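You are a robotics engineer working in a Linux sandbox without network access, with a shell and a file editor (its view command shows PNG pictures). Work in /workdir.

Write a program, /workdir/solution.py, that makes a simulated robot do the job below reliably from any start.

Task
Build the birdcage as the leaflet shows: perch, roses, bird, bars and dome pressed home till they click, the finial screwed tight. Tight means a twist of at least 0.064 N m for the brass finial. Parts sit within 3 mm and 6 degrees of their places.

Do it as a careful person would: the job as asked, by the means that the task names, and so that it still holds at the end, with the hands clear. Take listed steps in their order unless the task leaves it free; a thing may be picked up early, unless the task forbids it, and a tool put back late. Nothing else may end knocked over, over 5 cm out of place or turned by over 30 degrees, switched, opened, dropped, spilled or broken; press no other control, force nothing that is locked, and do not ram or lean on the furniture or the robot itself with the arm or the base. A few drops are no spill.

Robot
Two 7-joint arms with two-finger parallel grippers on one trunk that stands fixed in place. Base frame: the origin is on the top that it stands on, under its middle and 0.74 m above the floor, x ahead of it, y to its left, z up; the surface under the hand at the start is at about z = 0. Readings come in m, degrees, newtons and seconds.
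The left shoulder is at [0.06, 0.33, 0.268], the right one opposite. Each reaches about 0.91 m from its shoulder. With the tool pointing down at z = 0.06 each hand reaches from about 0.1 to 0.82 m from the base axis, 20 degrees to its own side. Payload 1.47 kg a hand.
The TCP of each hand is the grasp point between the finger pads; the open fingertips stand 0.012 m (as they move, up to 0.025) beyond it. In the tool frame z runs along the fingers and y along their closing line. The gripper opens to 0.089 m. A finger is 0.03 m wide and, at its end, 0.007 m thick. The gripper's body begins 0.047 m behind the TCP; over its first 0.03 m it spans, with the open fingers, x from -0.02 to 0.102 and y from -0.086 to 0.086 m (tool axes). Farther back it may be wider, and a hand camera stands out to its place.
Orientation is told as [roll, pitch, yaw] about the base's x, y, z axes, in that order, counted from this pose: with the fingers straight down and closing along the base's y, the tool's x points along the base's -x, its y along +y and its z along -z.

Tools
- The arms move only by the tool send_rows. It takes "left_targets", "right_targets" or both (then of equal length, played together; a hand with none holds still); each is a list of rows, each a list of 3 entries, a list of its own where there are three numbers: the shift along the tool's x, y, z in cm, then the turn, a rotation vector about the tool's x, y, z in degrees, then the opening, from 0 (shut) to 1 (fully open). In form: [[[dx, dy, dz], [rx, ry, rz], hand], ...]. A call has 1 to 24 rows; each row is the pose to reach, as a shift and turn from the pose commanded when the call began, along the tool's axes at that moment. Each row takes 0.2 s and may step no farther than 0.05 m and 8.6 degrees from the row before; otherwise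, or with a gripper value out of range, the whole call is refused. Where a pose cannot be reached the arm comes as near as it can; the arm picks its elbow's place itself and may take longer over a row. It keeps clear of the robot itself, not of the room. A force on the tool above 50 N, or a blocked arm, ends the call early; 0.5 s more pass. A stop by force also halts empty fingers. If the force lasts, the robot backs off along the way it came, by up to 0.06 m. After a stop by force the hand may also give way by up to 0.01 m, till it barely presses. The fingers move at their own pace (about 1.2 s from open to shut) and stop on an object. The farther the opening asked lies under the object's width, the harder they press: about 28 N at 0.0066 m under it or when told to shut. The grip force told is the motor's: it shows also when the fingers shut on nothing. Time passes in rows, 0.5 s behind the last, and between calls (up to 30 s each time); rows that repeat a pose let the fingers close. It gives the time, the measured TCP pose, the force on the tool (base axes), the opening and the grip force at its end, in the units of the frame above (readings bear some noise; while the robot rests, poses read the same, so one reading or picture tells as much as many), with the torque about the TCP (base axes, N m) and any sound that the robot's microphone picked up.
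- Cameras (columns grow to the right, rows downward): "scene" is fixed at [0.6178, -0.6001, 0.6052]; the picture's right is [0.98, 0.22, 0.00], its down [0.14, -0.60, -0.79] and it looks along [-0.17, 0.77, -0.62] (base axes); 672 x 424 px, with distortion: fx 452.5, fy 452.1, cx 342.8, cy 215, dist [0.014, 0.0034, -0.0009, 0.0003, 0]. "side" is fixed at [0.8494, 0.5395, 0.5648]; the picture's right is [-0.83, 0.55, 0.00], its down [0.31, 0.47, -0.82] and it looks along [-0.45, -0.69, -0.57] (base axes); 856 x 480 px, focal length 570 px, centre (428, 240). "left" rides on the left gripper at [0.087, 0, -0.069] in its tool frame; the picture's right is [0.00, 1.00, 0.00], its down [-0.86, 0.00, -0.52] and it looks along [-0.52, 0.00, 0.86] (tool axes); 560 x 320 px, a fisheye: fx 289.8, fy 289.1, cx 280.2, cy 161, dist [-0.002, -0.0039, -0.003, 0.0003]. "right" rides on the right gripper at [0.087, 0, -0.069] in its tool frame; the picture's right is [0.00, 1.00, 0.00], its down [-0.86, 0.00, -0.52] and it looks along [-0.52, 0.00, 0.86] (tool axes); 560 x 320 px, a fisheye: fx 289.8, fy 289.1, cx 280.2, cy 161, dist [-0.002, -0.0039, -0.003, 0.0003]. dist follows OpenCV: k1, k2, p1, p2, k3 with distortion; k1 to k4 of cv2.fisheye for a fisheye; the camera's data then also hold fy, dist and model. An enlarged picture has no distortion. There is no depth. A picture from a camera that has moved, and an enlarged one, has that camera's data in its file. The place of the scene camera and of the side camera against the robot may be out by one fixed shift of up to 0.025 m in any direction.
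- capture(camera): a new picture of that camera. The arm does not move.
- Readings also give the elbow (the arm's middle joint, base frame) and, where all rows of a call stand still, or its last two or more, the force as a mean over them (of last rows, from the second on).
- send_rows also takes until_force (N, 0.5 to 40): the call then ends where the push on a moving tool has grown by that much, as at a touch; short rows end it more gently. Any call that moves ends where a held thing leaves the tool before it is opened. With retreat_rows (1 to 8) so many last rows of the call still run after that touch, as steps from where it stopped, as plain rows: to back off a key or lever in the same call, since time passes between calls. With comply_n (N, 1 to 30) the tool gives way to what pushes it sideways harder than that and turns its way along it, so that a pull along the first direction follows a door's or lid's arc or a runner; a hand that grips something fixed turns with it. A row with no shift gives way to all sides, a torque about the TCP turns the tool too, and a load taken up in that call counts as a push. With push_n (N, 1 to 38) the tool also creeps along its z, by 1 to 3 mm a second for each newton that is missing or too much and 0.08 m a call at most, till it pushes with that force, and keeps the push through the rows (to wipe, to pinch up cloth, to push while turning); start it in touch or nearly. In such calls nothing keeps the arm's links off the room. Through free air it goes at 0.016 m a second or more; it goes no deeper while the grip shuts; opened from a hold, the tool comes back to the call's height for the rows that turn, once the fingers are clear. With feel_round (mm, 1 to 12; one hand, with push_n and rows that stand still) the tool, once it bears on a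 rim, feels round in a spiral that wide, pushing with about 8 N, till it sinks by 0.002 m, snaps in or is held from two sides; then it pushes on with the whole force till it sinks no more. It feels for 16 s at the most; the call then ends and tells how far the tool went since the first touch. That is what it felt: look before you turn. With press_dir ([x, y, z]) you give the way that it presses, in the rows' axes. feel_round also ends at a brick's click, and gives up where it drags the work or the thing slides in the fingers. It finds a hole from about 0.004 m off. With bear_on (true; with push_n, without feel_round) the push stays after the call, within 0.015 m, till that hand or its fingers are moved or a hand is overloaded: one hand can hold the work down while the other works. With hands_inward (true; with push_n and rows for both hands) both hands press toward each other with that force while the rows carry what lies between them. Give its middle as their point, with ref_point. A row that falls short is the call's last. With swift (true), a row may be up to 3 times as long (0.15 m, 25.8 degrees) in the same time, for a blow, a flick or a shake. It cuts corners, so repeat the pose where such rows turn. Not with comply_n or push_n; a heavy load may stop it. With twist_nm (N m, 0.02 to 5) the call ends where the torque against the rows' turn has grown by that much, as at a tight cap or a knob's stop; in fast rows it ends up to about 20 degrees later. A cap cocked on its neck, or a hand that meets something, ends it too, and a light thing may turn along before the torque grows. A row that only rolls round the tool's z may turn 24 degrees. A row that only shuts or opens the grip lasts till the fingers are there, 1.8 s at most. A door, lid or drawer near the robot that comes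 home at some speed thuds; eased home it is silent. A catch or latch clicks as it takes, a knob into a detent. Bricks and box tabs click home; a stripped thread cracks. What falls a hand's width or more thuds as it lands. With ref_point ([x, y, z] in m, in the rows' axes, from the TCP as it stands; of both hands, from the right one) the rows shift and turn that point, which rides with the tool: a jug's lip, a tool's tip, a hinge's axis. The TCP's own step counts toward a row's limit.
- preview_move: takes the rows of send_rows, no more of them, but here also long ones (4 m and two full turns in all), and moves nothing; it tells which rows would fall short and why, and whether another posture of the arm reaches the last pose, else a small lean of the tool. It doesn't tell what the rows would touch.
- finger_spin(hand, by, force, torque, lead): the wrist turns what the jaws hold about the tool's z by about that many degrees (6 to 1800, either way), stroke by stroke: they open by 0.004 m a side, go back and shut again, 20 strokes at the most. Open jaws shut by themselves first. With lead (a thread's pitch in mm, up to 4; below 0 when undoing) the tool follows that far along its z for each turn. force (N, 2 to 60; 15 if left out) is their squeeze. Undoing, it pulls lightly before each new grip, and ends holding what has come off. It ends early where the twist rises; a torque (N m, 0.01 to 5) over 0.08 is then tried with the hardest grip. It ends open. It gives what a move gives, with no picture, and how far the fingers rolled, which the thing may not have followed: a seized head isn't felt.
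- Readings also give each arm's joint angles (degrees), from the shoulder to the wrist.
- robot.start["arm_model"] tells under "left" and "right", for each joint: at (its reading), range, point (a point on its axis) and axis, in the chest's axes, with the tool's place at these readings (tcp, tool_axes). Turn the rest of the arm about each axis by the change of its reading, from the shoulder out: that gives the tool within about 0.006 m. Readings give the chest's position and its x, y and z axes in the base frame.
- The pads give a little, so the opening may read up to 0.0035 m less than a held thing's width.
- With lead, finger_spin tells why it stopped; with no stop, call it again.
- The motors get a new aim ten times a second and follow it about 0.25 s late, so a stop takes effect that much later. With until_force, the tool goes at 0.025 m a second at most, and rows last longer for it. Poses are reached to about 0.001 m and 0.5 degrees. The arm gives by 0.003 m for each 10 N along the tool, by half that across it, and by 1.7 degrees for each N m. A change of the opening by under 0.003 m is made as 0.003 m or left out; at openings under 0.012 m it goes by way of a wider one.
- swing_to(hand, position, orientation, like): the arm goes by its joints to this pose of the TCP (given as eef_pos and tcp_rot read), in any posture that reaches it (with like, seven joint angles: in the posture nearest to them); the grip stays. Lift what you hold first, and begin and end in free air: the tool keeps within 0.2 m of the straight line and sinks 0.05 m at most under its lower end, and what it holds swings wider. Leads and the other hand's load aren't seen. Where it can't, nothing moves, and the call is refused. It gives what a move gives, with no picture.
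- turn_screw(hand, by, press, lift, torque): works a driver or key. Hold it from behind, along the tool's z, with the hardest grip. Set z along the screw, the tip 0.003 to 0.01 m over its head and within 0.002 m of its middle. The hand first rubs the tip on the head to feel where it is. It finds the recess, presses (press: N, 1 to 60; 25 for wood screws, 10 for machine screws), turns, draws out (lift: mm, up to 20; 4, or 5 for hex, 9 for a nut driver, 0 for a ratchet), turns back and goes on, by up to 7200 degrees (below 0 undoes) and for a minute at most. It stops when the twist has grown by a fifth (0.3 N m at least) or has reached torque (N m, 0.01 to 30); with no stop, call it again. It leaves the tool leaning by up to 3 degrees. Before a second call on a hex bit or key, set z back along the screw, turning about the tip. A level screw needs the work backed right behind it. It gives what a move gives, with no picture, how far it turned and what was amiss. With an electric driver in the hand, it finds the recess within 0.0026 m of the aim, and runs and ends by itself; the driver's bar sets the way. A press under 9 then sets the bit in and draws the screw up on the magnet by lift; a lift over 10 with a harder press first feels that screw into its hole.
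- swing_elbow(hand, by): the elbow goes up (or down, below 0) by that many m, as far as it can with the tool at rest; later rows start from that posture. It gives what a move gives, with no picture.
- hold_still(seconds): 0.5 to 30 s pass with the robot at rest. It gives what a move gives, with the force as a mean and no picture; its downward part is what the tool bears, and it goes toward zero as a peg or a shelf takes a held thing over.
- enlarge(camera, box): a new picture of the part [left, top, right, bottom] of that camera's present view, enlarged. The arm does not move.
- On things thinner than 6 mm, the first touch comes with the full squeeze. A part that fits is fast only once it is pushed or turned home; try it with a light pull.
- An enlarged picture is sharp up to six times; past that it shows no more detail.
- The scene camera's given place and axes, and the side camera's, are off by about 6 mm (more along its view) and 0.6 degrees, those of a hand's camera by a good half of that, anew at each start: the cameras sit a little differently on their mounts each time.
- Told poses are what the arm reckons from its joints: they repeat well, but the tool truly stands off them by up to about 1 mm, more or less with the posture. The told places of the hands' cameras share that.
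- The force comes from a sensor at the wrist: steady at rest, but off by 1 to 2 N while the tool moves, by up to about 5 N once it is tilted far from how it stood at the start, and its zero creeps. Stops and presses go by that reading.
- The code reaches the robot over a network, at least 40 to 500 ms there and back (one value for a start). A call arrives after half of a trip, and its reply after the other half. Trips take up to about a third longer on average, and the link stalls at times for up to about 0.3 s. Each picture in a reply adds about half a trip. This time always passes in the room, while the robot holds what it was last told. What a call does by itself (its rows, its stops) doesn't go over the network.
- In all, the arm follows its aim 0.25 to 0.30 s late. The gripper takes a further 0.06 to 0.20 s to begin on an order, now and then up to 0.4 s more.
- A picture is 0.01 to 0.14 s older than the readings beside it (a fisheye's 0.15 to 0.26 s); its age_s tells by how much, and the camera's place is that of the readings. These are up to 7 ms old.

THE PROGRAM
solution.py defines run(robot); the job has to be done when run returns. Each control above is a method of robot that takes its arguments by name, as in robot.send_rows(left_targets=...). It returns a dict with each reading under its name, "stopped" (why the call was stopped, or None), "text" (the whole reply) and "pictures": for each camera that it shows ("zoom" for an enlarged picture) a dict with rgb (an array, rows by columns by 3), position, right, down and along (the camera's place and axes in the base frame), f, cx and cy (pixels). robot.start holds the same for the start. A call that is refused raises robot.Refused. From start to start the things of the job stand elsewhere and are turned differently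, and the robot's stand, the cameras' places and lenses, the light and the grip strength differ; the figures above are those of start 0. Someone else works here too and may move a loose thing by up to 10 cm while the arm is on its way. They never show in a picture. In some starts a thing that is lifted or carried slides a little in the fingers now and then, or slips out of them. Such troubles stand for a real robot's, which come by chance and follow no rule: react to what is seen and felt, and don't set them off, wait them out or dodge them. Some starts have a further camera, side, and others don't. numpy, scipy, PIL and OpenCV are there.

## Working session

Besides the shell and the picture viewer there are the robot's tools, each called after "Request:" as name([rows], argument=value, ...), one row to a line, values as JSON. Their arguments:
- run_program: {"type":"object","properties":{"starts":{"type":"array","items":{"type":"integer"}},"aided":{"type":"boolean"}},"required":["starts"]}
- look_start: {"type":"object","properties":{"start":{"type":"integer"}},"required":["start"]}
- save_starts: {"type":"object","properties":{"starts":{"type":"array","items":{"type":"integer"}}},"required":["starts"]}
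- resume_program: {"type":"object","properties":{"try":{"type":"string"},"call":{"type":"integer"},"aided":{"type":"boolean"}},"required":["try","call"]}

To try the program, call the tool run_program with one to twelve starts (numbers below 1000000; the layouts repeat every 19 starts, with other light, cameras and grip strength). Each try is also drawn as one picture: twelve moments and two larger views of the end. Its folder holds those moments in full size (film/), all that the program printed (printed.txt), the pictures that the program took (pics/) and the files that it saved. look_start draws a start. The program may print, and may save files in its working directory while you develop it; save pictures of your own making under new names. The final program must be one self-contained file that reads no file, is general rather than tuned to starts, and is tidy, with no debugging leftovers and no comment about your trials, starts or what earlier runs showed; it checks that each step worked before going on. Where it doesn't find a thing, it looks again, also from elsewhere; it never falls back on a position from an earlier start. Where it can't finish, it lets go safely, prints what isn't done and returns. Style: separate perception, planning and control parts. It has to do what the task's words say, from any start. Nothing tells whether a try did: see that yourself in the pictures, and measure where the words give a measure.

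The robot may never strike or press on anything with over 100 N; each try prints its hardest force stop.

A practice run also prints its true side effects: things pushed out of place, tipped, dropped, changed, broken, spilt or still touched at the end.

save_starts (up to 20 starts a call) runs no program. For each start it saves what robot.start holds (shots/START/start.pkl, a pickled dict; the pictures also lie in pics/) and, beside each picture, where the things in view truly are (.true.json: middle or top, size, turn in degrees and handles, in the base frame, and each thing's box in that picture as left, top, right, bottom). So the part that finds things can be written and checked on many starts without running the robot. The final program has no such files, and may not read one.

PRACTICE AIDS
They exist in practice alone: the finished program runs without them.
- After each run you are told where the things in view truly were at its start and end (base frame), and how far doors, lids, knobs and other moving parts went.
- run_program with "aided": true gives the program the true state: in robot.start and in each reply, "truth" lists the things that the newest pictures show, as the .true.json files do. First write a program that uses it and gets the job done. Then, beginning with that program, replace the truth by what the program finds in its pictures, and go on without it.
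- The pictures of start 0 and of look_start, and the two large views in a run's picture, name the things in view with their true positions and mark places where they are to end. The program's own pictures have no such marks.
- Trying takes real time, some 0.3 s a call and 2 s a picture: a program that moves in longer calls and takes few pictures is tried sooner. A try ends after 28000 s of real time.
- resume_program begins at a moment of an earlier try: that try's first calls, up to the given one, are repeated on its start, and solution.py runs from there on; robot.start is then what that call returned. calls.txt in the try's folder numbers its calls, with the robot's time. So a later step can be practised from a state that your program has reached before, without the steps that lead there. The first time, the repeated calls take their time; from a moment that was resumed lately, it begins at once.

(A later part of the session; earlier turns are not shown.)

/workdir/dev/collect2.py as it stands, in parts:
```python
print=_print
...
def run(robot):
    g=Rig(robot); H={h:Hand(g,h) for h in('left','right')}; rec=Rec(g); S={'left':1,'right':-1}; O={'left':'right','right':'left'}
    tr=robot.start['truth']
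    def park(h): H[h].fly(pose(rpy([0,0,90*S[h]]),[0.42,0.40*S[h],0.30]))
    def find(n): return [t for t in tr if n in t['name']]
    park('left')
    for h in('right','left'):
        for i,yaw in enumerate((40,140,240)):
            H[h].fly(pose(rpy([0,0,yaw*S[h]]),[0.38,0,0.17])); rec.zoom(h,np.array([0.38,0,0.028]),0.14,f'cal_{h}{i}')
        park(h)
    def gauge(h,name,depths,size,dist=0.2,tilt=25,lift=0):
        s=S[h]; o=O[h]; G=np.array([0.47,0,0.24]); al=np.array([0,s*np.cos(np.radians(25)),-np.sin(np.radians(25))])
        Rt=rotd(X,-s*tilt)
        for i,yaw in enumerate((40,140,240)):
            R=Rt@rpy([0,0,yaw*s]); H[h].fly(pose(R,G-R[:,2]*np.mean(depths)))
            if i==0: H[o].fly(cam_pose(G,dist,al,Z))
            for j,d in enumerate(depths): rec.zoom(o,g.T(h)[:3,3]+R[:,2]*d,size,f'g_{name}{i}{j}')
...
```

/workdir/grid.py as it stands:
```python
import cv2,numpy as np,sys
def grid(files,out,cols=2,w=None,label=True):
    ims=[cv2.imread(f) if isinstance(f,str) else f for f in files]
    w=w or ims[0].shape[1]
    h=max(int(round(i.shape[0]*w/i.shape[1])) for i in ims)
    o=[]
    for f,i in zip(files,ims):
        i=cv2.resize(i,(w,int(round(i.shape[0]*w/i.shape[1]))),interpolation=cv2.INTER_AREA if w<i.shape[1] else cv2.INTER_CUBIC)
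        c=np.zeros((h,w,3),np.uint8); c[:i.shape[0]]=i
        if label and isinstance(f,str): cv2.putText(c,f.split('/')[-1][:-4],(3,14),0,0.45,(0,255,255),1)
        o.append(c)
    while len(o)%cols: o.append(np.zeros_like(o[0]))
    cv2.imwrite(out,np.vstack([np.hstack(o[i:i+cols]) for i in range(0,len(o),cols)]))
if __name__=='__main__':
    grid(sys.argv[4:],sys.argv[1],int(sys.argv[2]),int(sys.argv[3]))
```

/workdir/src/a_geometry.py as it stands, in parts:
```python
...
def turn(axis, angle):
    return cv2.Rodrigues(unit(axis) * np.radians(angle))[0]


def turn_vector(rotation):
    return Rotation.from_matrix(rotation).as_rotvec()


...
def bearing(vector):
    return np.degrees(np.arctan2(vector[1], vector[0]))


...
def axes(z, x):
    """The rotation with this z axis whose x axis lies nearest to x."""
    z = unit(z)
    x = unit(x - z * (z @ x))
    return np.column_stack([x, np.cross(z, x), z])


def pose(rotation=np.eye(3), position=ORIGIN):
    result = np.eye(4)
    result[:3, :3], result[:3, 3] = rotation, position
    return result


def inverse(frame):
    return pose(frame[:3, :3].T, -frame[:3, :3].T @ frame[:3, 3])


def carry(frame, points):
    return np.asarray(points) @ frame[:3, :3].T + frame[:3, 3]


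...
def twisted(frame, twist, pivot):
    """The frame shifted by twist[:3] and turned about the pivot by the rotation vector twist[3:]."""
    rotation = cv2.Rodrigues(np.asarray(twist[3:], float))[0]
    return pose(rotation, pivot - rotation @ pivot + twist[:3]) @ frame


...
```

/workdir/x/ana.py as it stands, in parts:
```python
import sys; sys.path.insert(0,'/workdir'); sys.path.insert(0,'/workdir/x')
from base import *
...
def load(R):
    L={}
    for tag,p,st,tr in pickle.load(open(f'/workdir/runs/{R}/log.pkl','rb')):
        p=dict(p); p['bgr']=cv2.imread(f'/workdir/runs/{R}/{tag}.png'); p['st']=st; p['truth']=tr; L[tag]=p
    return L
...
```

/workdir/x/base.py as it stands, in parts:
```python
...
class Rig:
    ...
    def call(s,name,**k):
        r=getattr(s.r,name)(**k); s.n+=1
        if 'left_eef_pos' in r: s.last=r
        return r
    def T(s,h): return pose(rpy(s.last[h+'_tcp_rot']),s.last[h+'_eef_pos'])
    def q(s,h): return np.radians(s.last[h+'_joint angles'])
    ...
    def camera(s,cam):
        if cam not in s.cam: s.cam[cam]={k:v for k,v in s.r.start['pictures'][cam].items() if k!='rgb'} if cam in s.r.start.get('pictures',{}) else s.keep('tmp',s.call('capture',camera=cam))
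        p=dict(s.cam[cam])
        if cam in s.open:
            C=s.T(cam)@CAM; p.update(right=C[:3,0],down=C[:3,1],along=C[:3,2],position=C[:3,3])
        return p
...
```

```bash
cd /workdir; cat > src/b_shapes.py <<'EOF'


# ======================================================================================================
# Shapes: unions of convex solids, each given by points on its surface. A part's origin is the middle of
# the face with which it bears on its seat, and its z axis points up when it is fitted.
# ======================================================================================================

class Shape:
    """solids make the outline; rings are (centre, radius) of the level circles that show on it."""

    def __init__(self, solids, rings=()):
        self.solids = [np.asarray(solid) * MM for solid in solids]
        self.rings = [(np.array(centre) * MM, radius * MM) for centre, radius in rings]
        points = np.vstack(self.solids)
        self.middle = (points.min(0) + points.max(0)) / 2
        self.radius = np.linalg.norm(points - self.middle, axis=1).max()
        self.cloud = thinned(points, 2 * MM)


def thinned(points, spacing):
    return points[np.unique(np.round(points / spacing), axis=0, return_index=True)[1]]


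def circle(radius, height, count=48):
    angles = np.linspace(0, 2 * np.pi, count, endpoint=False)
    return np.column_stack([radius * np.cos(angles), radius * np.sin(angles), np.full(count, height)])


def lathe(*profile, count=48):
    """A convex solid of revolution through these (height, radius) pairs."""
    heights, radii = np.array(profile, float).T
    levels = np.union1d(heights, np.arange(heights[0], heights[-1], 4))
    return np.vstack([circle(np.interp(z, heights, radii), z, count) for z in levels])


def ellipsoid(centre, radii, pitch=0, count=500):
    heights = np.linspace(-1, 1, count)
    angles = np.arange(count) * np.pi * (3 - np.sqrt(5))
    widths = np.sqrt(1 - heights ** 2)
    ball = np.column_stack([widths * np.cos(angles), widths * np.sin(angles), heights])
    return (ball * radii) @ turn(Y, pitch).T + centre


def rod(start, end, radius, end_radius=None):
    along = np.subtract(end, start)
    profile = (0, radius), (np.linalg.norm(along), radius if end_radius is None else end_radius)
    return carry(pose(axes(along, Y), start), lathe(*profile, count=16))


def block(low, high):
    return np.array(list(itertools.product(*zip(low, high))), float)


def annulus(inner, outer, bottom, top, pieces=24):
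    edges = [circle(radius, z, 4 * pieces) for radius in (inner, outer) for z in (bottom, top)]
    return [np.vstack([np.roll(edge, -4 * piece, 0)[:5] for edge in edges]) for piece in range(pieces)]


def spun(points, angles):
    return [np.asarray(points) @ turn(Z, angle).T for angle in angles]


# The plinth's x axis points to the side on which the roses stand.
BAR_ANGLES = 22.5 + 45 * np.arange(8)
BAR_HOLES = spun([51, 0, 0], BAR_ANGLES)
ROSE_HOLES = [np.array([19.5, side * 20.5, 0]) for side in (-1, 1)]

PLINTH = Shape([lathe((-17, 63), (-2, 63), (0, 61), count=128)],
               [(ORIGIN, 4)] + [(hole, 2) for hole in ROSE_HOLES] + [(hole, 3) for hole in BAR_HOLES])
PERCH = Shape([lathe((-10, 3), (-9, 4), (0, 4)), lathe((0, 9), (2.5, 9), (6.5, 5.25)),
               lathe((6.5, 5.25), (17.5, 6.7), (30, 5.25)), lathe((30, 5.25), (34, 7), (40, 7), (41, 6))])
ROSE = Shape([lathe((-8, 1.2), (-7.3, 1.8), (2, 1.8)), lathe((1, 8), (4, 16), (10, 14), (14, 7))])
BIRD = Shape([lathe((-8, 1.3), (-7.3, 2), (0, 2)), lathe((0, 5), (2.5, 5)), ellipsoid((0, 0, 13), (17.3, 10.5, 11)),
              ellipsoid((-12, 0, 24.5), (7.3, 7.3, 7.3)), rod((-18, 0, 24.5), (-24, 0, 24.5), 2, 0.2),
              ellipsoid((20.5, 0, 20.5), (11.5, 5.7, 2.2), -34)]
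             + [ellipsoid((3, side * 9, 14.5), (11.5, 2, 5.5)) for side in (-1, 1)])
BAR = Shape([lathe((-10, 1.8), (-9.3, 2.5), (0, 2.5)), lathe((0, 4.5), (2.5, 4.5), (5, 3)), lathe((5, 2.8), (88, 2.8)),
             lathe((88, 2.8), (92, 6), (100, 6)), lathe((100, 2.5), (106, 2.5), (110, 1))])
RING = Shape(annulus(44, 61, 0, 9), [(hole + (0, 0, 9), 3.4) for hole in BAR_HOLES])
FINIAL = Shape([lathe((0, 9), (3, 12), (13, 12), (22, 4)), lathe((22, 4), (27, 1))])
EOF
cat > src/c_vision.py <<'EOF'


# ======================================================================================================
# Perception, part 1: pictures, and fitting the outline of a shape to the edges in them
# ======================================================================================================

DIRECTIONS = 12       # edge directions told apart when searching
CLEAR_EDGE = 2.0      # change of colour per pixel from which on an edge counts in full


class Picture:
    """The colours (CIE Lab) and the edges of one picture, and the lens that took it."""

    def __init__(self, data):
        self.lab = cv2.cvtColor(data['rgb'].astype(np.float32) / 255, cv2.COLOR_RGB2Lab)
        self.size = np.array(self.lab.shape[1::-1])
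        self.focal = np.array([data['f'], data.get('fy', data['f'])])
        self.centre = np.array([data['cx'], data['cy']])
        self.fisheye = np.array(data['dist']) if data.get('model') == 'fisheye' else None
        self.smooth = cv2.GaussianBlur(self.lab * np.float32([1, 2, 2]), (0, 0), 0.9)
        self._edges = {}

    def bent(self, angle):
        return angle * np.polyval(np.r_[self.fisheye[::-1], 1], angle ** 2)

    def project(self, points):
        if self.fisheye is None:
            flat = points[:, :2] / np.maximum(points[:, 2:], MM)
        else:
            across = np.maximum(np.hypot(points[:, 0], points[:, 1]), 1e-9)
            flat = points[:, :2] * (self.bent(np.minimum(np.arctan2(across, points[:, 2]), 1.4)) / across)[:, None]
        return flat * self.focal + self.centre

    def rays(self, pixels):
        flat = (pixels - self.centre) / self.focal
        if self.fisheye is not None:
            angle = seen = np.maximum(np.linalg.norm(flat, axis=1), 1e-9)
            for _ in range(4):
                angle = angle + seen - self.bent(angle)
            flat = flat * (np.tan(angle) / seen)[:, None]
        return np.column_stack([flat, np.ones(len(flat))])

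    def contains(self, pixels, margin=2):
        return np.all((pixels >= margin) & (pixels < self.size - margin - 1), axis=-1)

    def edges(self, cell):
        """For each direction, how clear an edge across it lies in each cell of so many pixels."""
        if cell not in self._edges:
            dx, dy = (cv2.Sobel(self.smooth, -1, *order, scale=1 / 8) for order in ((1, 0), (0, 1)))
            xx, xy, yy = (cv2.blur((a * b).sum(2), (3, 3)) for a, b in ((dx, dx), (dx, dy), (dy, dy)))
            strength = np.sqrt(xx + yy) + 1e-6
            cosine, sine = (xx - yy) / strength ** 2, 2 * xy / strength ** 2
            maps = []
            for angle in np.arange(DIRECTIONS) * 2 * np.pi / DIRECTIONS:
                agrees = np.clip(3 * (cosine * np.float32(np.cos(angle)) + sine * np.float32(np.sin(angle))) - 1.6, 0, 1)
                clear = agrees * strength ** 2 / (strength ** 2 + CLEAR_EDGE ** 2)
                maps.append(cv2.blur(clear, (cell | 1, cell | 1))[::cell, ::cell])
            self._edges[cell] = np.array(maps)
        return self._edges[cell]


@dataclass
class View:
    """A picture, the pose of its camera, and a mask of what stands in front of the things looked for."""
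    picture: Picture
    camera: np.ndarray
    hidden: np.ndarray

    def project(self, points):
        return self.picture.project(carry(inverse(self.camera), np.atleast_2d(points)))

    def on_level(self, pixels, height):
        rays = self.picture.rays(np.atleast_2d(pixels)) @ self.camera[:3, :3].T
        return self.camera[:3, 3] + rays * ((height - self.camera[2, 3]) / rays[:, 2])[:, None]

    def pixel_size(self, point):
        return np.linalg.norm(point - self.camera[:3, 3]) / self.picture.focal[0]

    def shows(self, pixels):
        return self.picture.contains(pixels) & (looked_up(self.hidden, pixels) == 0)

    def relative_to(self, frame):
        return replace(self, camera=inverse(frame) @ self.camera)

    def silhouette(self, solids, place):
        mask = np.zeros(self.hidden.shape, np.uint8)
        for solid in solids:
            local = carry(inverse(self.camera) @ place, solid)
            local = local[local[:, 2] > 5 * MM]
            if len(local) > 2:
                hull = cv2.convexHull(np.clip(self.picture.project(local), -9000, 9000).astype(np.float32))
                cv2.fillConvexPoly(mask, np.round(hull * 16).astype(np.int32), 1, shift=4)
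        return mask

    def behind(self, solids, place, margin=1.5 * MM):
        """This view, with these solids added to what hides."""
        width = 2 * int(margin / self.pixel_size(place[:3, 3]) + 1.5) + 1
        return replace(self, hidden=self.hidden | cv2.dilate(self.silhouette(solids, place), np.ones((width, width))))


def looked_up(image, pixels):
    columns, rows = np.moveaxis(np.clip(np.round(pixels).astype(int), 0, np.array(image.shape[1::-1]) - 1), -1, 0)
    return image[rows, columns]


def sampled(image, pixels):
    return cv2.remap(image, pixels.astype(np.float32), None, cv2.INTER_LINEAR, borderMode=cv2.BORDER_REPLICATE)


def along_polygon(points, pixels, spacing):
    """Evenly spaced places on a closed polygon: their points in space, their pixels and their normals."""
    sides = np.roll(pixels, -1, 0) - pixels
    lengths = np.linalg.norm(sides, axis=1) + 1e-9
    ends = np.cumsum(lengths)
    places = np.arange(spacing / 2, ends[-1], spacing)
    side = np.searchsorted(ends, places)
    share = (1 - (ends[side] - places) / lengths[side])[:, None]
    return (points[side] + share * (np.roll(points, -1, 0) - points)[side], pixels[side] + share * sides[side],
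            sides[side, ::-1] * (1, -1) / lengths[side, None])


def outline(shape, place, view):
    """Places on the shape's visible outline and rings: points in its own frame, pixels and normals."""
    local = inverse(view.camera) @ place
    spacing = max(2.0, 0.5 * MM / view.pixel_size(carry(place, shape.middle)))
    covered, pieces = np.zeros(view.hidden.shape, np.uint8), []
    for solid in shape.solids:
        pixels = np.clip(view.picture.project(carry(local, solid)), -2000, 2000)
        hull = cv2.convexHull(pixels.astype(np.float32), returnPoints=False)[:, 0]
        cv2.fillConvexPoly(covered, np.round(pixels[hull] * 16).astype(np.int32), 1, shift=4)
        pieces.append(along_polygon(solid[hull], pixels[hull], spacing))
    points, pixels, normals = map(np.vstack, zip(*pieces))
    outside = looked_up(covered, pixels + 2 * normals) == 0
    pieces = [(points[outside], pixels[outside], normals[outside])]
    for centre, radius in shape.rings:
        if inverse(local)[2, 3] > centre[2]:
            points = circle(radius, 0, 48 if radius < 20 * MM else 128) + centre
            pieces.append(along_polygon(points, view.picture.project(carry(local, points)), spacing))
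    points, pixels, normals = map(np.vstack, zip(*pieces))
    shown = view.shows(pixels)
    return points[shown], pixels[shown], normals[shown]


def best_shift(view, pixels, normals, reach, pixel_size):
    """The shift in the picture, up to reach, that lays most of an outline on edges, and how much it lays."""
    cell = int(np.clip(0.6 * MM / pixel_size, 1, 4))
    maps = view.picture.edges(cell)
    every = max(1, len(pixels) // 200)
    steps = np.arange(-int(reach / pixel_size / cell + 1), int(reach / pixel_size / cell + 1) + 1)
    direction = np.round(np.arctan2(normals[::every, 1], normals[::every, 0]) / np.pi * DIRECTIONS).astype(int)
    cells = np.round(pixels[::every] / cell).astype(int)
    columns = np.clip(cells[:, 0, None, None] + steps[None, None, :], 0, maps.shape[2] - 1)
    rows = np.clip(cells[:, 1, None, None] + steps[None, :, None], 0, maps.shape[1] - 1)
    scores = maps[direction[:, None, None] % DIRECTIONS, rows, columns].mean(0)
    row, column = np.unravel_index(np.argmax(scores), scores.shape)
    return steps[[column, row]] * cell, scores[row, column]


def nearest_edges(view, pixels, normals, reach):
    """How far along each normal the clearest near edge lies (pixels), and how clear it is (0 to 1)."""
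    steps = np.arange(-int(2 * reach) - 3, int(2 * reach) + 4) / 2
    across = pixels[:, None] + steps[:, None] * normals[:, None]
    sideways = (normals[:, ::-1] * (1, -1))[:, None]
    left, middle, right = (sampled(view.picture.smooth, across + side * sideways) for side in (-1.5, 0, 1.5))
    profile = (left + middle + right) / 3
    change = np.linalg.norm(profile[:, 2:] - profile[:, :-2], axis=2)
    askew = np.linalg.norm(left - right, axis=2)[:, 1:-1] / 3
    inner = change[:, 1:-1]
    peaks = (inner >= change[:, :-2]) & (inner > change[:, 2:])
    worth = np.maximum(inner - askew[:, 1:-1], 0) * peaks
    best = np.argmax(np.sqrt(worth) * np.exp(-0.5 * (steps[2:-2] / reach) ** 2), axis=1)
    index = np.arange(len(best))
    before, peak, after = (change[index, best + step] for step in range(3))
    offset = steps[2:-2][best] + np.clip(0.25 * (after - before) / np.maximum(2 * peak - before - after, 1e-6), -0.5, 0.5)
    worth = worth[index, best]
    return offset, worth ** 2 / (worth ** 2 + CLEAR_EDGE ** 2)


def spread(shift, tilt):
    """How far a pose may be off: shifts in mm and turns in degrees, each one number or one per axis."""
    return np.r_[np.broadcast_to(shift, 3) * MM, np.radians(np.broadcast_to(tilt, 3))]


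FIXED = spread(1e-3, 1e-3)


@dataclass
class Fit:
    place: np.ndarray
    score: float                  # the share of the visible outline that lies on edges
    camera_error: np.ndarray      # a correction that all the cameras share, in their own axes


def fit(shape, guess, views, leeway, reach=4 * MM, pivot=None, camera_leeway=FIXED):
    """The pose near the guess at which the shape's outline lies best on the edges of all the views."""
    pivot = carry(guess, shape.middle) if pivot is None else pivot
    scale = np.r_[leeway, camera_leeway]
    free = np.flatnonzero(scale > np.r_[FIXED, FIXED])
    state = np.zeros(12)

    def placed(state):
        values = state * scale
        return twisted(guess, values[:6], pivot), twisted(np.eye(4), values[6:], ORIGIN)

    def misses(state, matches):
        place, error = placed(state)
        return np.concatenate([
            ((view.picture.project(carry(inverse(view.camera @ error) @ place, points)) - pixels) * normals).sum(1) / noise
            for view, points, pixels, normals, _, noise in matches])

    def matched(band):
        place, error = placed(state)
        for view in views:
            seen = replace(view, camera=view.camera @ error)
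            points, pixels, normals = outline(shape, place, seen)
            if len(points) < 10:
                continue
            size = view.pixel_size(pivot)
            if band is None:
                shift, _ = best_shift(seen, pixels, normals, reach, size)
                yield view, points, pixels + shift, normals, np.ones(len(points)), max(MM / size, 2)
            else:
                width = max(band / size, 1.5)
                offsets, clear = nearest_edges(seen, pixels, normals, width)
                yield view, points, pixels + offsets[:, None] * normals, normals, clear, width / 2

    score = 0.0
    for band in (None, 1.5 * MM, MM, 0.7 * MM, 0.5 * MM, 0.35 * MM):
        matches = list(matched(band))
        if not matches:
            return Fit(guess, 0.0, np.eye(4))
        clear = np.concatenate([match[4] for match in matches])
        for _ in range(2):
            miss = misses(state, matches)
            slopes = np.column_stack([misses(state + 1e-3 * np.eye(12)[i], matches) - miss for i in free]) / 1e-3
            weights = 0.2 * clear / (1 if band is None else 1 + miss ** 2) ** 2
            state[free] -= np.linalg.solve(slopes.T @ (slopes * weights[:, None]) + np.eye(len(free)),
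                                           slopes.T @ (weights * miss) + state[free])
        score = float(np.mean(clear * (np.abs(misses(state, matches)) < 2)))
    place, error = placed(state)
    return Fit(place, score, error)
EOF
cat > dev/lib.py <<'EOF'
import pickle,glob,sys,time
sys.path.insert(0,'/workdir')
from grid import grid
import os
for _f in sorted(glob.glob('/workdir/src/*.py')):
    if os.path.basename(_f)[0]<=os.environ.get('UPTO','z'): exec(compile(open(_f).read(),_f,'exec'))
np.set_printoptions(precision=4,suppress=True,linewidth=170)
CAM0=pose(np.array([[0,1,0],[-0.856,0,-0.517],[-0.517,0,0.856]]).T,[0.087,0,-0.068]); CAM0[:3,:3]=Rotation.from_matrix(CAM0[:3,:3]).as_matrix()
def tool_of(st,h): return pose(Rotation.from_euler('xyz',st[h+'_tcp_rot'],degrees=True).as_matrix()@FINGERS_DOWN,st[h+'_eef_pos'])
class Rec:
    def __init__(s,run):
        s.run=run; s.d={t[0]:t for t in pickle.load(open(f'/workdir/runs/{run}/rec.pkl','rb'))}; s.eye={'left':CAM0,'right':CAM0}
    def bgr(s,tag): return cv2.imread(f'/workdir/runs/{s.run}/{tag}.png')
    def tool(s,tag,h=None): return tool_of(s.d[tag][2],h or s.d[tag][4])
    def truth(s,name,tag=None):
        out={}
        for t in ([s.d[tag]] if tag else s.d.values()):
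            for x in t[3]:
                if name in x['name']: out[tuple(x['centre'])]=x
        return list(out.values())
    def view(s,tag):
        _,p,st,tr,h=s.d[tag]; p=dict(p); p['rgb']=s.bgr(tag)[:,:,::-1].copy(); pic=Picture(p); pic.bgr=s.bgr(tag)
        return View(pic,tool_of(st,h)@s.eye[h],np.zeros(pic.lab.shape[:2],np.uint8))
    def calibrate(s,verbose=False):
        for h in('left','right'):
            vs=[s.view(f'cal_{h}{i}') for i in range(3)]
            f=fit(PLINTH,pose(position=[0.38,0,0.028]),vs,spread((5,5,0.05),(0.2,0.2,3)),reach=0.012,camera_leeway=spread(4,0.5))
            s.eye[h]=CAM0@f.camera_error; s.plinth=f.place
            if verbose: print(s.run,h,round(f.score,2),f.place[:3,3],np.degrees(turn_vector(f.place[:3,:3])).round(2),(f.camera_error[:3,3]*1000).round(2),np.degrees(turn_vector(f.camera_error[:3,:3])).round(2))
        return s
def bright(im,g=0.7): return (255*(im/255.)**g).astype(np.uint8)
def overlay(view,items,im=None,col=(0,255,0),k=1):
    im=bright(view.picture.bgr) if im is None else im
    im=im.copy(); im[view.hidden>0]=im[view.hidden>0]//2+np.uint8([60,0,0])
    if k!=1: im=cv2.resize(im,None,fx=k,fy=k,interpolation=cv2.INTER_CUBIC)
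    for sh,pl in items:
        for u in outline(sh,pl,view)[1]: cv2.circle(im,tuple(np.round(((u+0.5)*k-0.5)*16).astype(int)),12,col,-1,cv2.LINE_AA,4)
    return im
def ortho(view,O,U,V,ur,vr,s=20,step=2):
    """mm ranges; s px per mm"""
    us=np.arange(ur[0],ur[1],1/s); vs=np.arange(vr[1],vr[0],-1/s); uu,vv=np.meshgrid(us,vs)
    q=view.project(O+uu.reshape(-1,1)*MM*U+vv.reshape(-1,1)*MM*V).reshape(*uu.shape,2)
    im=bright(sampled(view.picture.bgr,q),0.6); ov=im.copy()
    for u in np.arange(np.ceil(ur[0]/step)*step,ur[1],step):
        x=int((u-ur[0])*s); cv2.line(ov,(x,0),(x,9999),(255,255,0) if round(u)%10 else (0,0,255),1)
    for v in np.arange(np.ceil(vr[0]/step)*step,vr[1],step):
        y=int((vr[1]-v)*s); cv2.line(ov,(0,y),(9999,y),(255,255,0) if round(v)%10 else (0,0,255),1)
    im=cv2.addWeighted(im,0.8,ov,0.2,0)
    for u in np.arange(np.ceil(ur[0]/10)*10,ur[1],10): cv2.putText(im,f'{u:.0f}',(int((u-ur[0])*s),12),0,0.4,(0,255,255),1)
    for v in np.arange(np.ceil(vr[0]/10)*10,vr[1],10): cv2.putText(im,f'{v:.0f}',(0,int((vr[1]-v)*s)),0,0.4,(0,255,255),1)
    return im
EOF
cat > dev/t1.py <<'EOF'
from lib import *
for r in sorted(glob.glob('/workdir/runs/01[12]_*')):
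    if 'start16' in r: continue
    t=time.time(); R=Rec(r.split('/')[-1]).calibrate(True)
print(time.time()-t)
v=R.view('cal_right1'); cv2.imwrite('/workdir/v/a.png',overlay(v,[(PLINTH,R.plinth)],k=2))
EOF
cd dev; python3 t1.py
```

```text
011_start1 left 0.64 [ 0.3799 -0.0008  0.028 ] [-0.23  0.12  0.14] [ 0.82  1.8  -0.52] [-0.08 -0.1  -0.15]
011_start1 right 0.76 [0.3792 0.0004 0.028 ] [0.11 0.13 0.45] [-1.97  0.37  1.98] [ 0.25 -0.12 -0.36]
011_start11 left 0.78 [0.3796 0.0001 0.028 ] [ 0.2  -0.08  0.37] [-4.    3.68 -2.4 ] [-0.24 -0.09  0.1 ]
011_start11 right 0.76 [ 0.38   -0.0007  0.028 ] [ 0.06  0.   -0.02] [1.22 3.03 1.65] [-0.09 -0.06 -0.06]
011_start13 left 0.74 [0.3805 0.0004 0.028 ] [-0.32  0.09  0.1 ] [ 0.02  1.69 -4.72] [ 0.35 -0.12 -0.25]
011_start13 right 0.42 [0.3794 0.0001 0.028 ] [ 0.06 -0.03  0.12] [-0.59 -3.88 -2.  ] [-1.54  0.04  0.03]
011_start25 left 0.43 [0.3796 0.0004 0.028 ] [-0.02 -0.02  0.06] [ 1.19 -3.99 -2.01] [-1.46 -0.41 -0.26]
011_start25 right 0.55 [ 0.3795 -0.0002  0.028 ] [-0.09 -0.24  0.31] [-1.66 -0.07  1.1 ] [-0.58 -0.47 -0.29]
011_start3 left 0.68 [ 0.3799 -0.0006  0.028 ] [-0.24 -0.02 -0.08] [ 0.39 -2.42  1.78] [-0.71 -0.01  0.05]
011_start3 right 0.55 [ 0.3803 -0.0001  0.028 ] [0.06 0.13 0.05] [ 4.2  -3.44  0.95] [-0.59 -0.45 -0.38]
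011_start5 left 0.78 [0.3802 0.0006 0.028 ] [0.23 0.17 0.07] [ 0.74  3.35 -0.03] [ 0.09 -0.1  -0.17]
011_start5 right 0.77 [ 0.3797 -0.0002  0.028 ] [-0.08  0.03 -0.01] [ 2.76 -2.43  0.47] [-0.14 -0.18 -0.25]
011_start9 left 0.76 [0.3801 0.0001 0.028 ] [-0.08  0.09  0.02] [-0.32  2.11  0.87] [ 0.22 -0.45  0.11]
011_start9 right 0.37 [ 0.3799 -0.0003  0.028 ] [-0.15 -0.41  0.43] [ 0.38 -3.26 -1.09] [-0.64  0.11  0.05]
012_start0 left 0.76 [0.38   0.0001 0.028 ] [-0.08  0.01 -0.15] [-0.5   0.95 -2.05] [-0.2  -0.01  0.17]
012_start0 right 0.53 [ 0.3799 -0.0004  0.028 ] [ 0.13  0.14 -0.41] [ 2.78 -3.46  0.73] [-0.99  0.65  0.3 ]
012_start18 left 0.72 [0.3793 0.0001 0.028 ] [ 0.02  0.06 -0.19] [-0.27  2.93 -1.15] [-0.12 -0.26  0.18]
012_start18 right 0.75 [ 0.3801 -0.0001  0.028 ] [ 0.08  0.2  -0.07] [-2.99  2.68 -2.75] [0.04 0.19 0.3 ]
012_start4 left 0.33 [0.3792 0.0007 0.028 ] [0.11 0.18 0.2 ] [-0.08  3.49 -4.01] [-0.61 -0.03 -0.06]
012_start4 right 0.6 [ 0.3798 -0.0001  0.028 ] [-0.04  0.43 -0.18] [-0.09  2.82 -5.03] [-0.58  0.48  0.24]
0.42316222190856934
```

View /workdir/v/a.png

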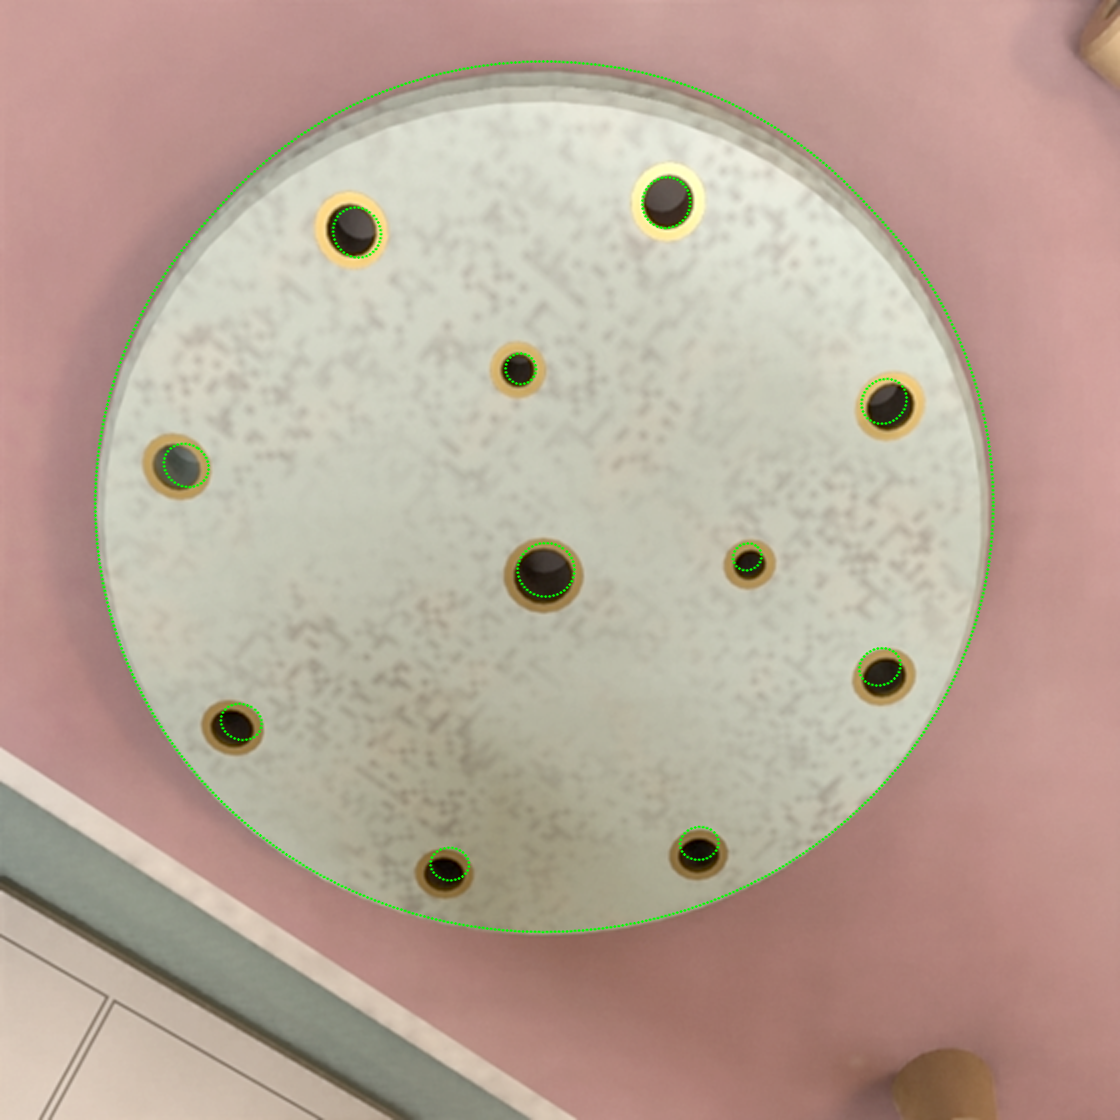

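```bash
cd /workdir; cat > dev/t2.py <<'EOF'
from lib import *
from scipy.optimize import least_squares
H=np.array([ORIGIN]+ROSE_HOLES+BAR_HOLES)*MM
def blobs(v,place):
    L=v.picture.lab; out=[]
    u=v.project(carry(place,H))
    yel=L[...,2]; g=L[...,0]
    dark=((g<0.62*cv2.medianBlur(g.astype(np.uint8),41))&(yel<14)).astype(np.uint8)
    n,lab,st,c=cv2.connectedComponentsWithStats(dark)
    ok=[i for i in range(1,n) if 60<st[i,4]<1500 and st[i,4]>0.65*st[i,2]*st[i,3]]
    for j,p in enumerate(u):
        i=min(ok,key=lambda i:np.linalg.norm(c[i]-p))
        if np.linalg.norm(c[i]-p)<28: out.append((j,c[i]))
    return out
def calib(R,h,Hm=H):
    vs=[R.view(f'cal_{h}{i}') for i in range(3)]; P0=pose(position=[0.38,0,0.028])
    f=fit(PLINTH,P0,vs,spread((5,5,0.05),(0.2,0.2,3)),reach=0.012,camera_leeway=spread(4,0.5))
    obs=[blobs(replace(v,camera=v.camera@f.camera_error),f.place) for v in vs]
    sc=np.r_[spread((5,5,0.05),(0.2,0.2,3)),spread(4,0.5)]
    def pl(x): x=x*sc; return twisted(P0,x[:6],P0[:3,3]),twisted(np.eye(4),x[6:],ORIGIN)
    def res(x):
        P,E=pl(x); return np.r_[np.concatenate([(replace(v,camera=v.camera@E).project(carry(P,Hm[[j for j,_ in o]]))-np.array([c for _,c in o])).ravel() for v,o in zip(vs,obs)])/0.5,x]
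    r=least_squares(res,np.zeros(12),loss='soft_l1'); P,E=pl(r.x)
    pts=[[] for _ in H]
    for v,o in zip(vs,obs):
        w=replace(v,camera=inverse(P)@v.camera@E)
        for j,c in o: pts[j].append(w.on_level(c,0)[0])
    return P,E,pts,np.std(r.fun[:-12])*0.5
if __name__=='__main__':
  allp=[[] for _ in H]; eyes={}
  for r in sorted(glob.glob('/workdir/runs/01[12]_*')):
    if 'start16' in r: continue
    R=Rec(r.split('/')[-1])
    for h in('left','right'):
        P,E,pts,rms=calib(R,h); eyes[R.run,h]=(CAM0@E,P)
        print(R.run,h,P[:3,3],np.degrees(turn_vector(P[:3,:3])).round(2),(E[:3,3]*1000).round(2),np.degrees(turn_vector(E[:3,:3])).round(2),round(rms,2))
        for a,b in zip(allp,pts): a+=b
  for a in allp: m=np.median(a,0)*1000; print(m.round(2),np.hypot(*m[:2]).round(2),bearing(m).round(2),len(a))
  pickle.dump(eyes,open('/workdir/dev/eyes.pkl','wb'))
  R.eye={h:eyes[R.run,h][0] for h in R.eye}; v=R.view('cal_right1'); P=eyes[R.run,'right'][1]
  a=ortho(v,P[:3,3],P[:3,0],P[:3,1],(-8,68),(-8,30),s=14)
  b=ortho(R.view('cal_right0'),P[:3,3],P[:3,0],P[:3,1],(-8,68),(-8,30),s=14)
  cv2.imwrite('/workdir/v/a.png',np.vstack([a,b]))
EOF
cd dev; python3 t2.py
```

```text
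011_start1 left [ 0.3799 -0.0007  0.028 ] [-0.03  0.01  0.38] [ 0.57 -0.31  5.35] [-0.32 -0.02 -0.23] 0.87
011_start1 right [0.3792 0.0004 0.028 ] [ 0.01 -0.02  0.2 ] [-2.28 -1.96  7.83] [-0.07 -0.06 -0.2 ] 0.31
011_start11 left [0.3797 0.0001 0.028 ] [ 0.08  0.02 -0.36] [-4.38  1.48  3.62] [-0.5   0.03  0.12] 0.24
011_start11 right [ 0.3801 -0.0007  0.028 ] [ 0.02 -0.01 -0.05] [1.1  1.36 7.49] [-0.24 -0.05 -0.03] 0.23
011_start13 left [0.3805 0.0002 0.028 ] [ 0.    0.01 -0.07] [-0.13 -0.54  1.12] [ 0.08 -0.11 -0.21] 0.51
011_start13 right [0.3794 0.0001 0.028 ] [-0.18  0.03  0.07] [-1.13  0.94 -0.47] [-0.21  0.16  0.1 ] 0.26
011_start25 left [0.3796 0.0003 0.028 ] [ 0.1   0.12 -0.17] [-0.8   0.49 -0.44] [-0.21  0.05  0.16] 0.2
011_start25 right [ 0.3798 -0.0003  0.028 ] [-0.07  0.02  0.19] [-3.55  0.62  7.99] [-0.25 -0.03 -0.14] 0.32
011_start3 left [ 0.3799 -0.0008  0.028 ] [ 0.02 -0.02 -0.14] [ 1.   -3.07  7.99] [-0.66 -0.14 -0.03] 0.25
011_start3 right [ 0.3802 -0.0001  0.028 ] [-0.05  0.02 -0.1 ] [ 0.9  -0.52  9.74] [0.21 0.18 0.09] 0.19
011_start5 left [0.3802 0.0006 0.028 ] [0.11 0.19 0.24] [0.62 1.12 5.69] [-0.19 -0.09 -0.12] 0.31
011_start5 right [ 0.3798 -0.0003  0.028 ] [-0.08  0.08  0.18] [ 2.71 -4.36  6.29] [-0.4 -0.2 -0.2] 0.26
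011_start9 left [0.3801 0.0001 0.028 ] [ 0.02 -0.01 -0.45] [0.02 0.54 6.63] [ 0.09 -0.52  0.04] 0.38
011_start9 right [ 0.3799 -0.0007  0.028 ] [-0.04  0.05  0.52] [ 0.78 -1.96  0.46] [-0.07  0.08 -0.01] 0.98
012_start0 left [0.38   0.0001 0.028 ] [-0.02 -0.04 -0.12] [-0.47 -0.97  3.8 ] [-0.42 -0.01  0.12] 0.31
012_start0 right [ 0.3799 -0.0004  0.028 ] [0.01 0.01 0.13] [5.   0.11 9.47] [-0.05  0.18  0.02] 0.19
012_start18 left [0.3793 0.0001 0.028 ] [ 0.08  0.18 -0.09] [-0.09  1.21  4.75] [-0.28 -0.31  0.18] 0.6
012_start18 right [ 0.3801 -0.0001  0.028 ] [-0.04 -0.04 -0.2 ] [-3.33 -0.07  3.22] [-0.34  0.26  0.39] 0.4
012_start4 left [0.38  0.    0.028] [0.05 0.09 0.23] [-0.62  3.34 -4.54] [-0.42  0.08 -0.04] 0.24
012_start4 right [ 0.3797 -0.0002  0.028 ] [ 0.03 -0.06 -0.12] [0.79 1.91 0.19] [-0.56  0.36  0.14] 1.02
[-0.    0.01  0.  ] 0.01 114.71 60
[ 19.51 -20.59   0.  ] 28.37 -46.55 60
[19.49 20.6   0.  ] 28.36 46.59 60
[47.11 19.52  0.  ] 50.99 22.51 60
[19.5  47.12  0.  ] 50.99 67.52 60
[-19.44  47.06   0.  ] 50.92 112.45 59
[-47.14  19.51   0.  ] 51.01 157.52 60
[-47.14 -19.53   0.  ] 51.02 -157.49 60
[-19.53 -47.12   0.  ] 51.01 -112.52 60
[ 19.51 -47.1    0.  ] 50.98 -67.5 60
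[ 47.11 -19.5    0.  ] 50.98 -22.49 60
```

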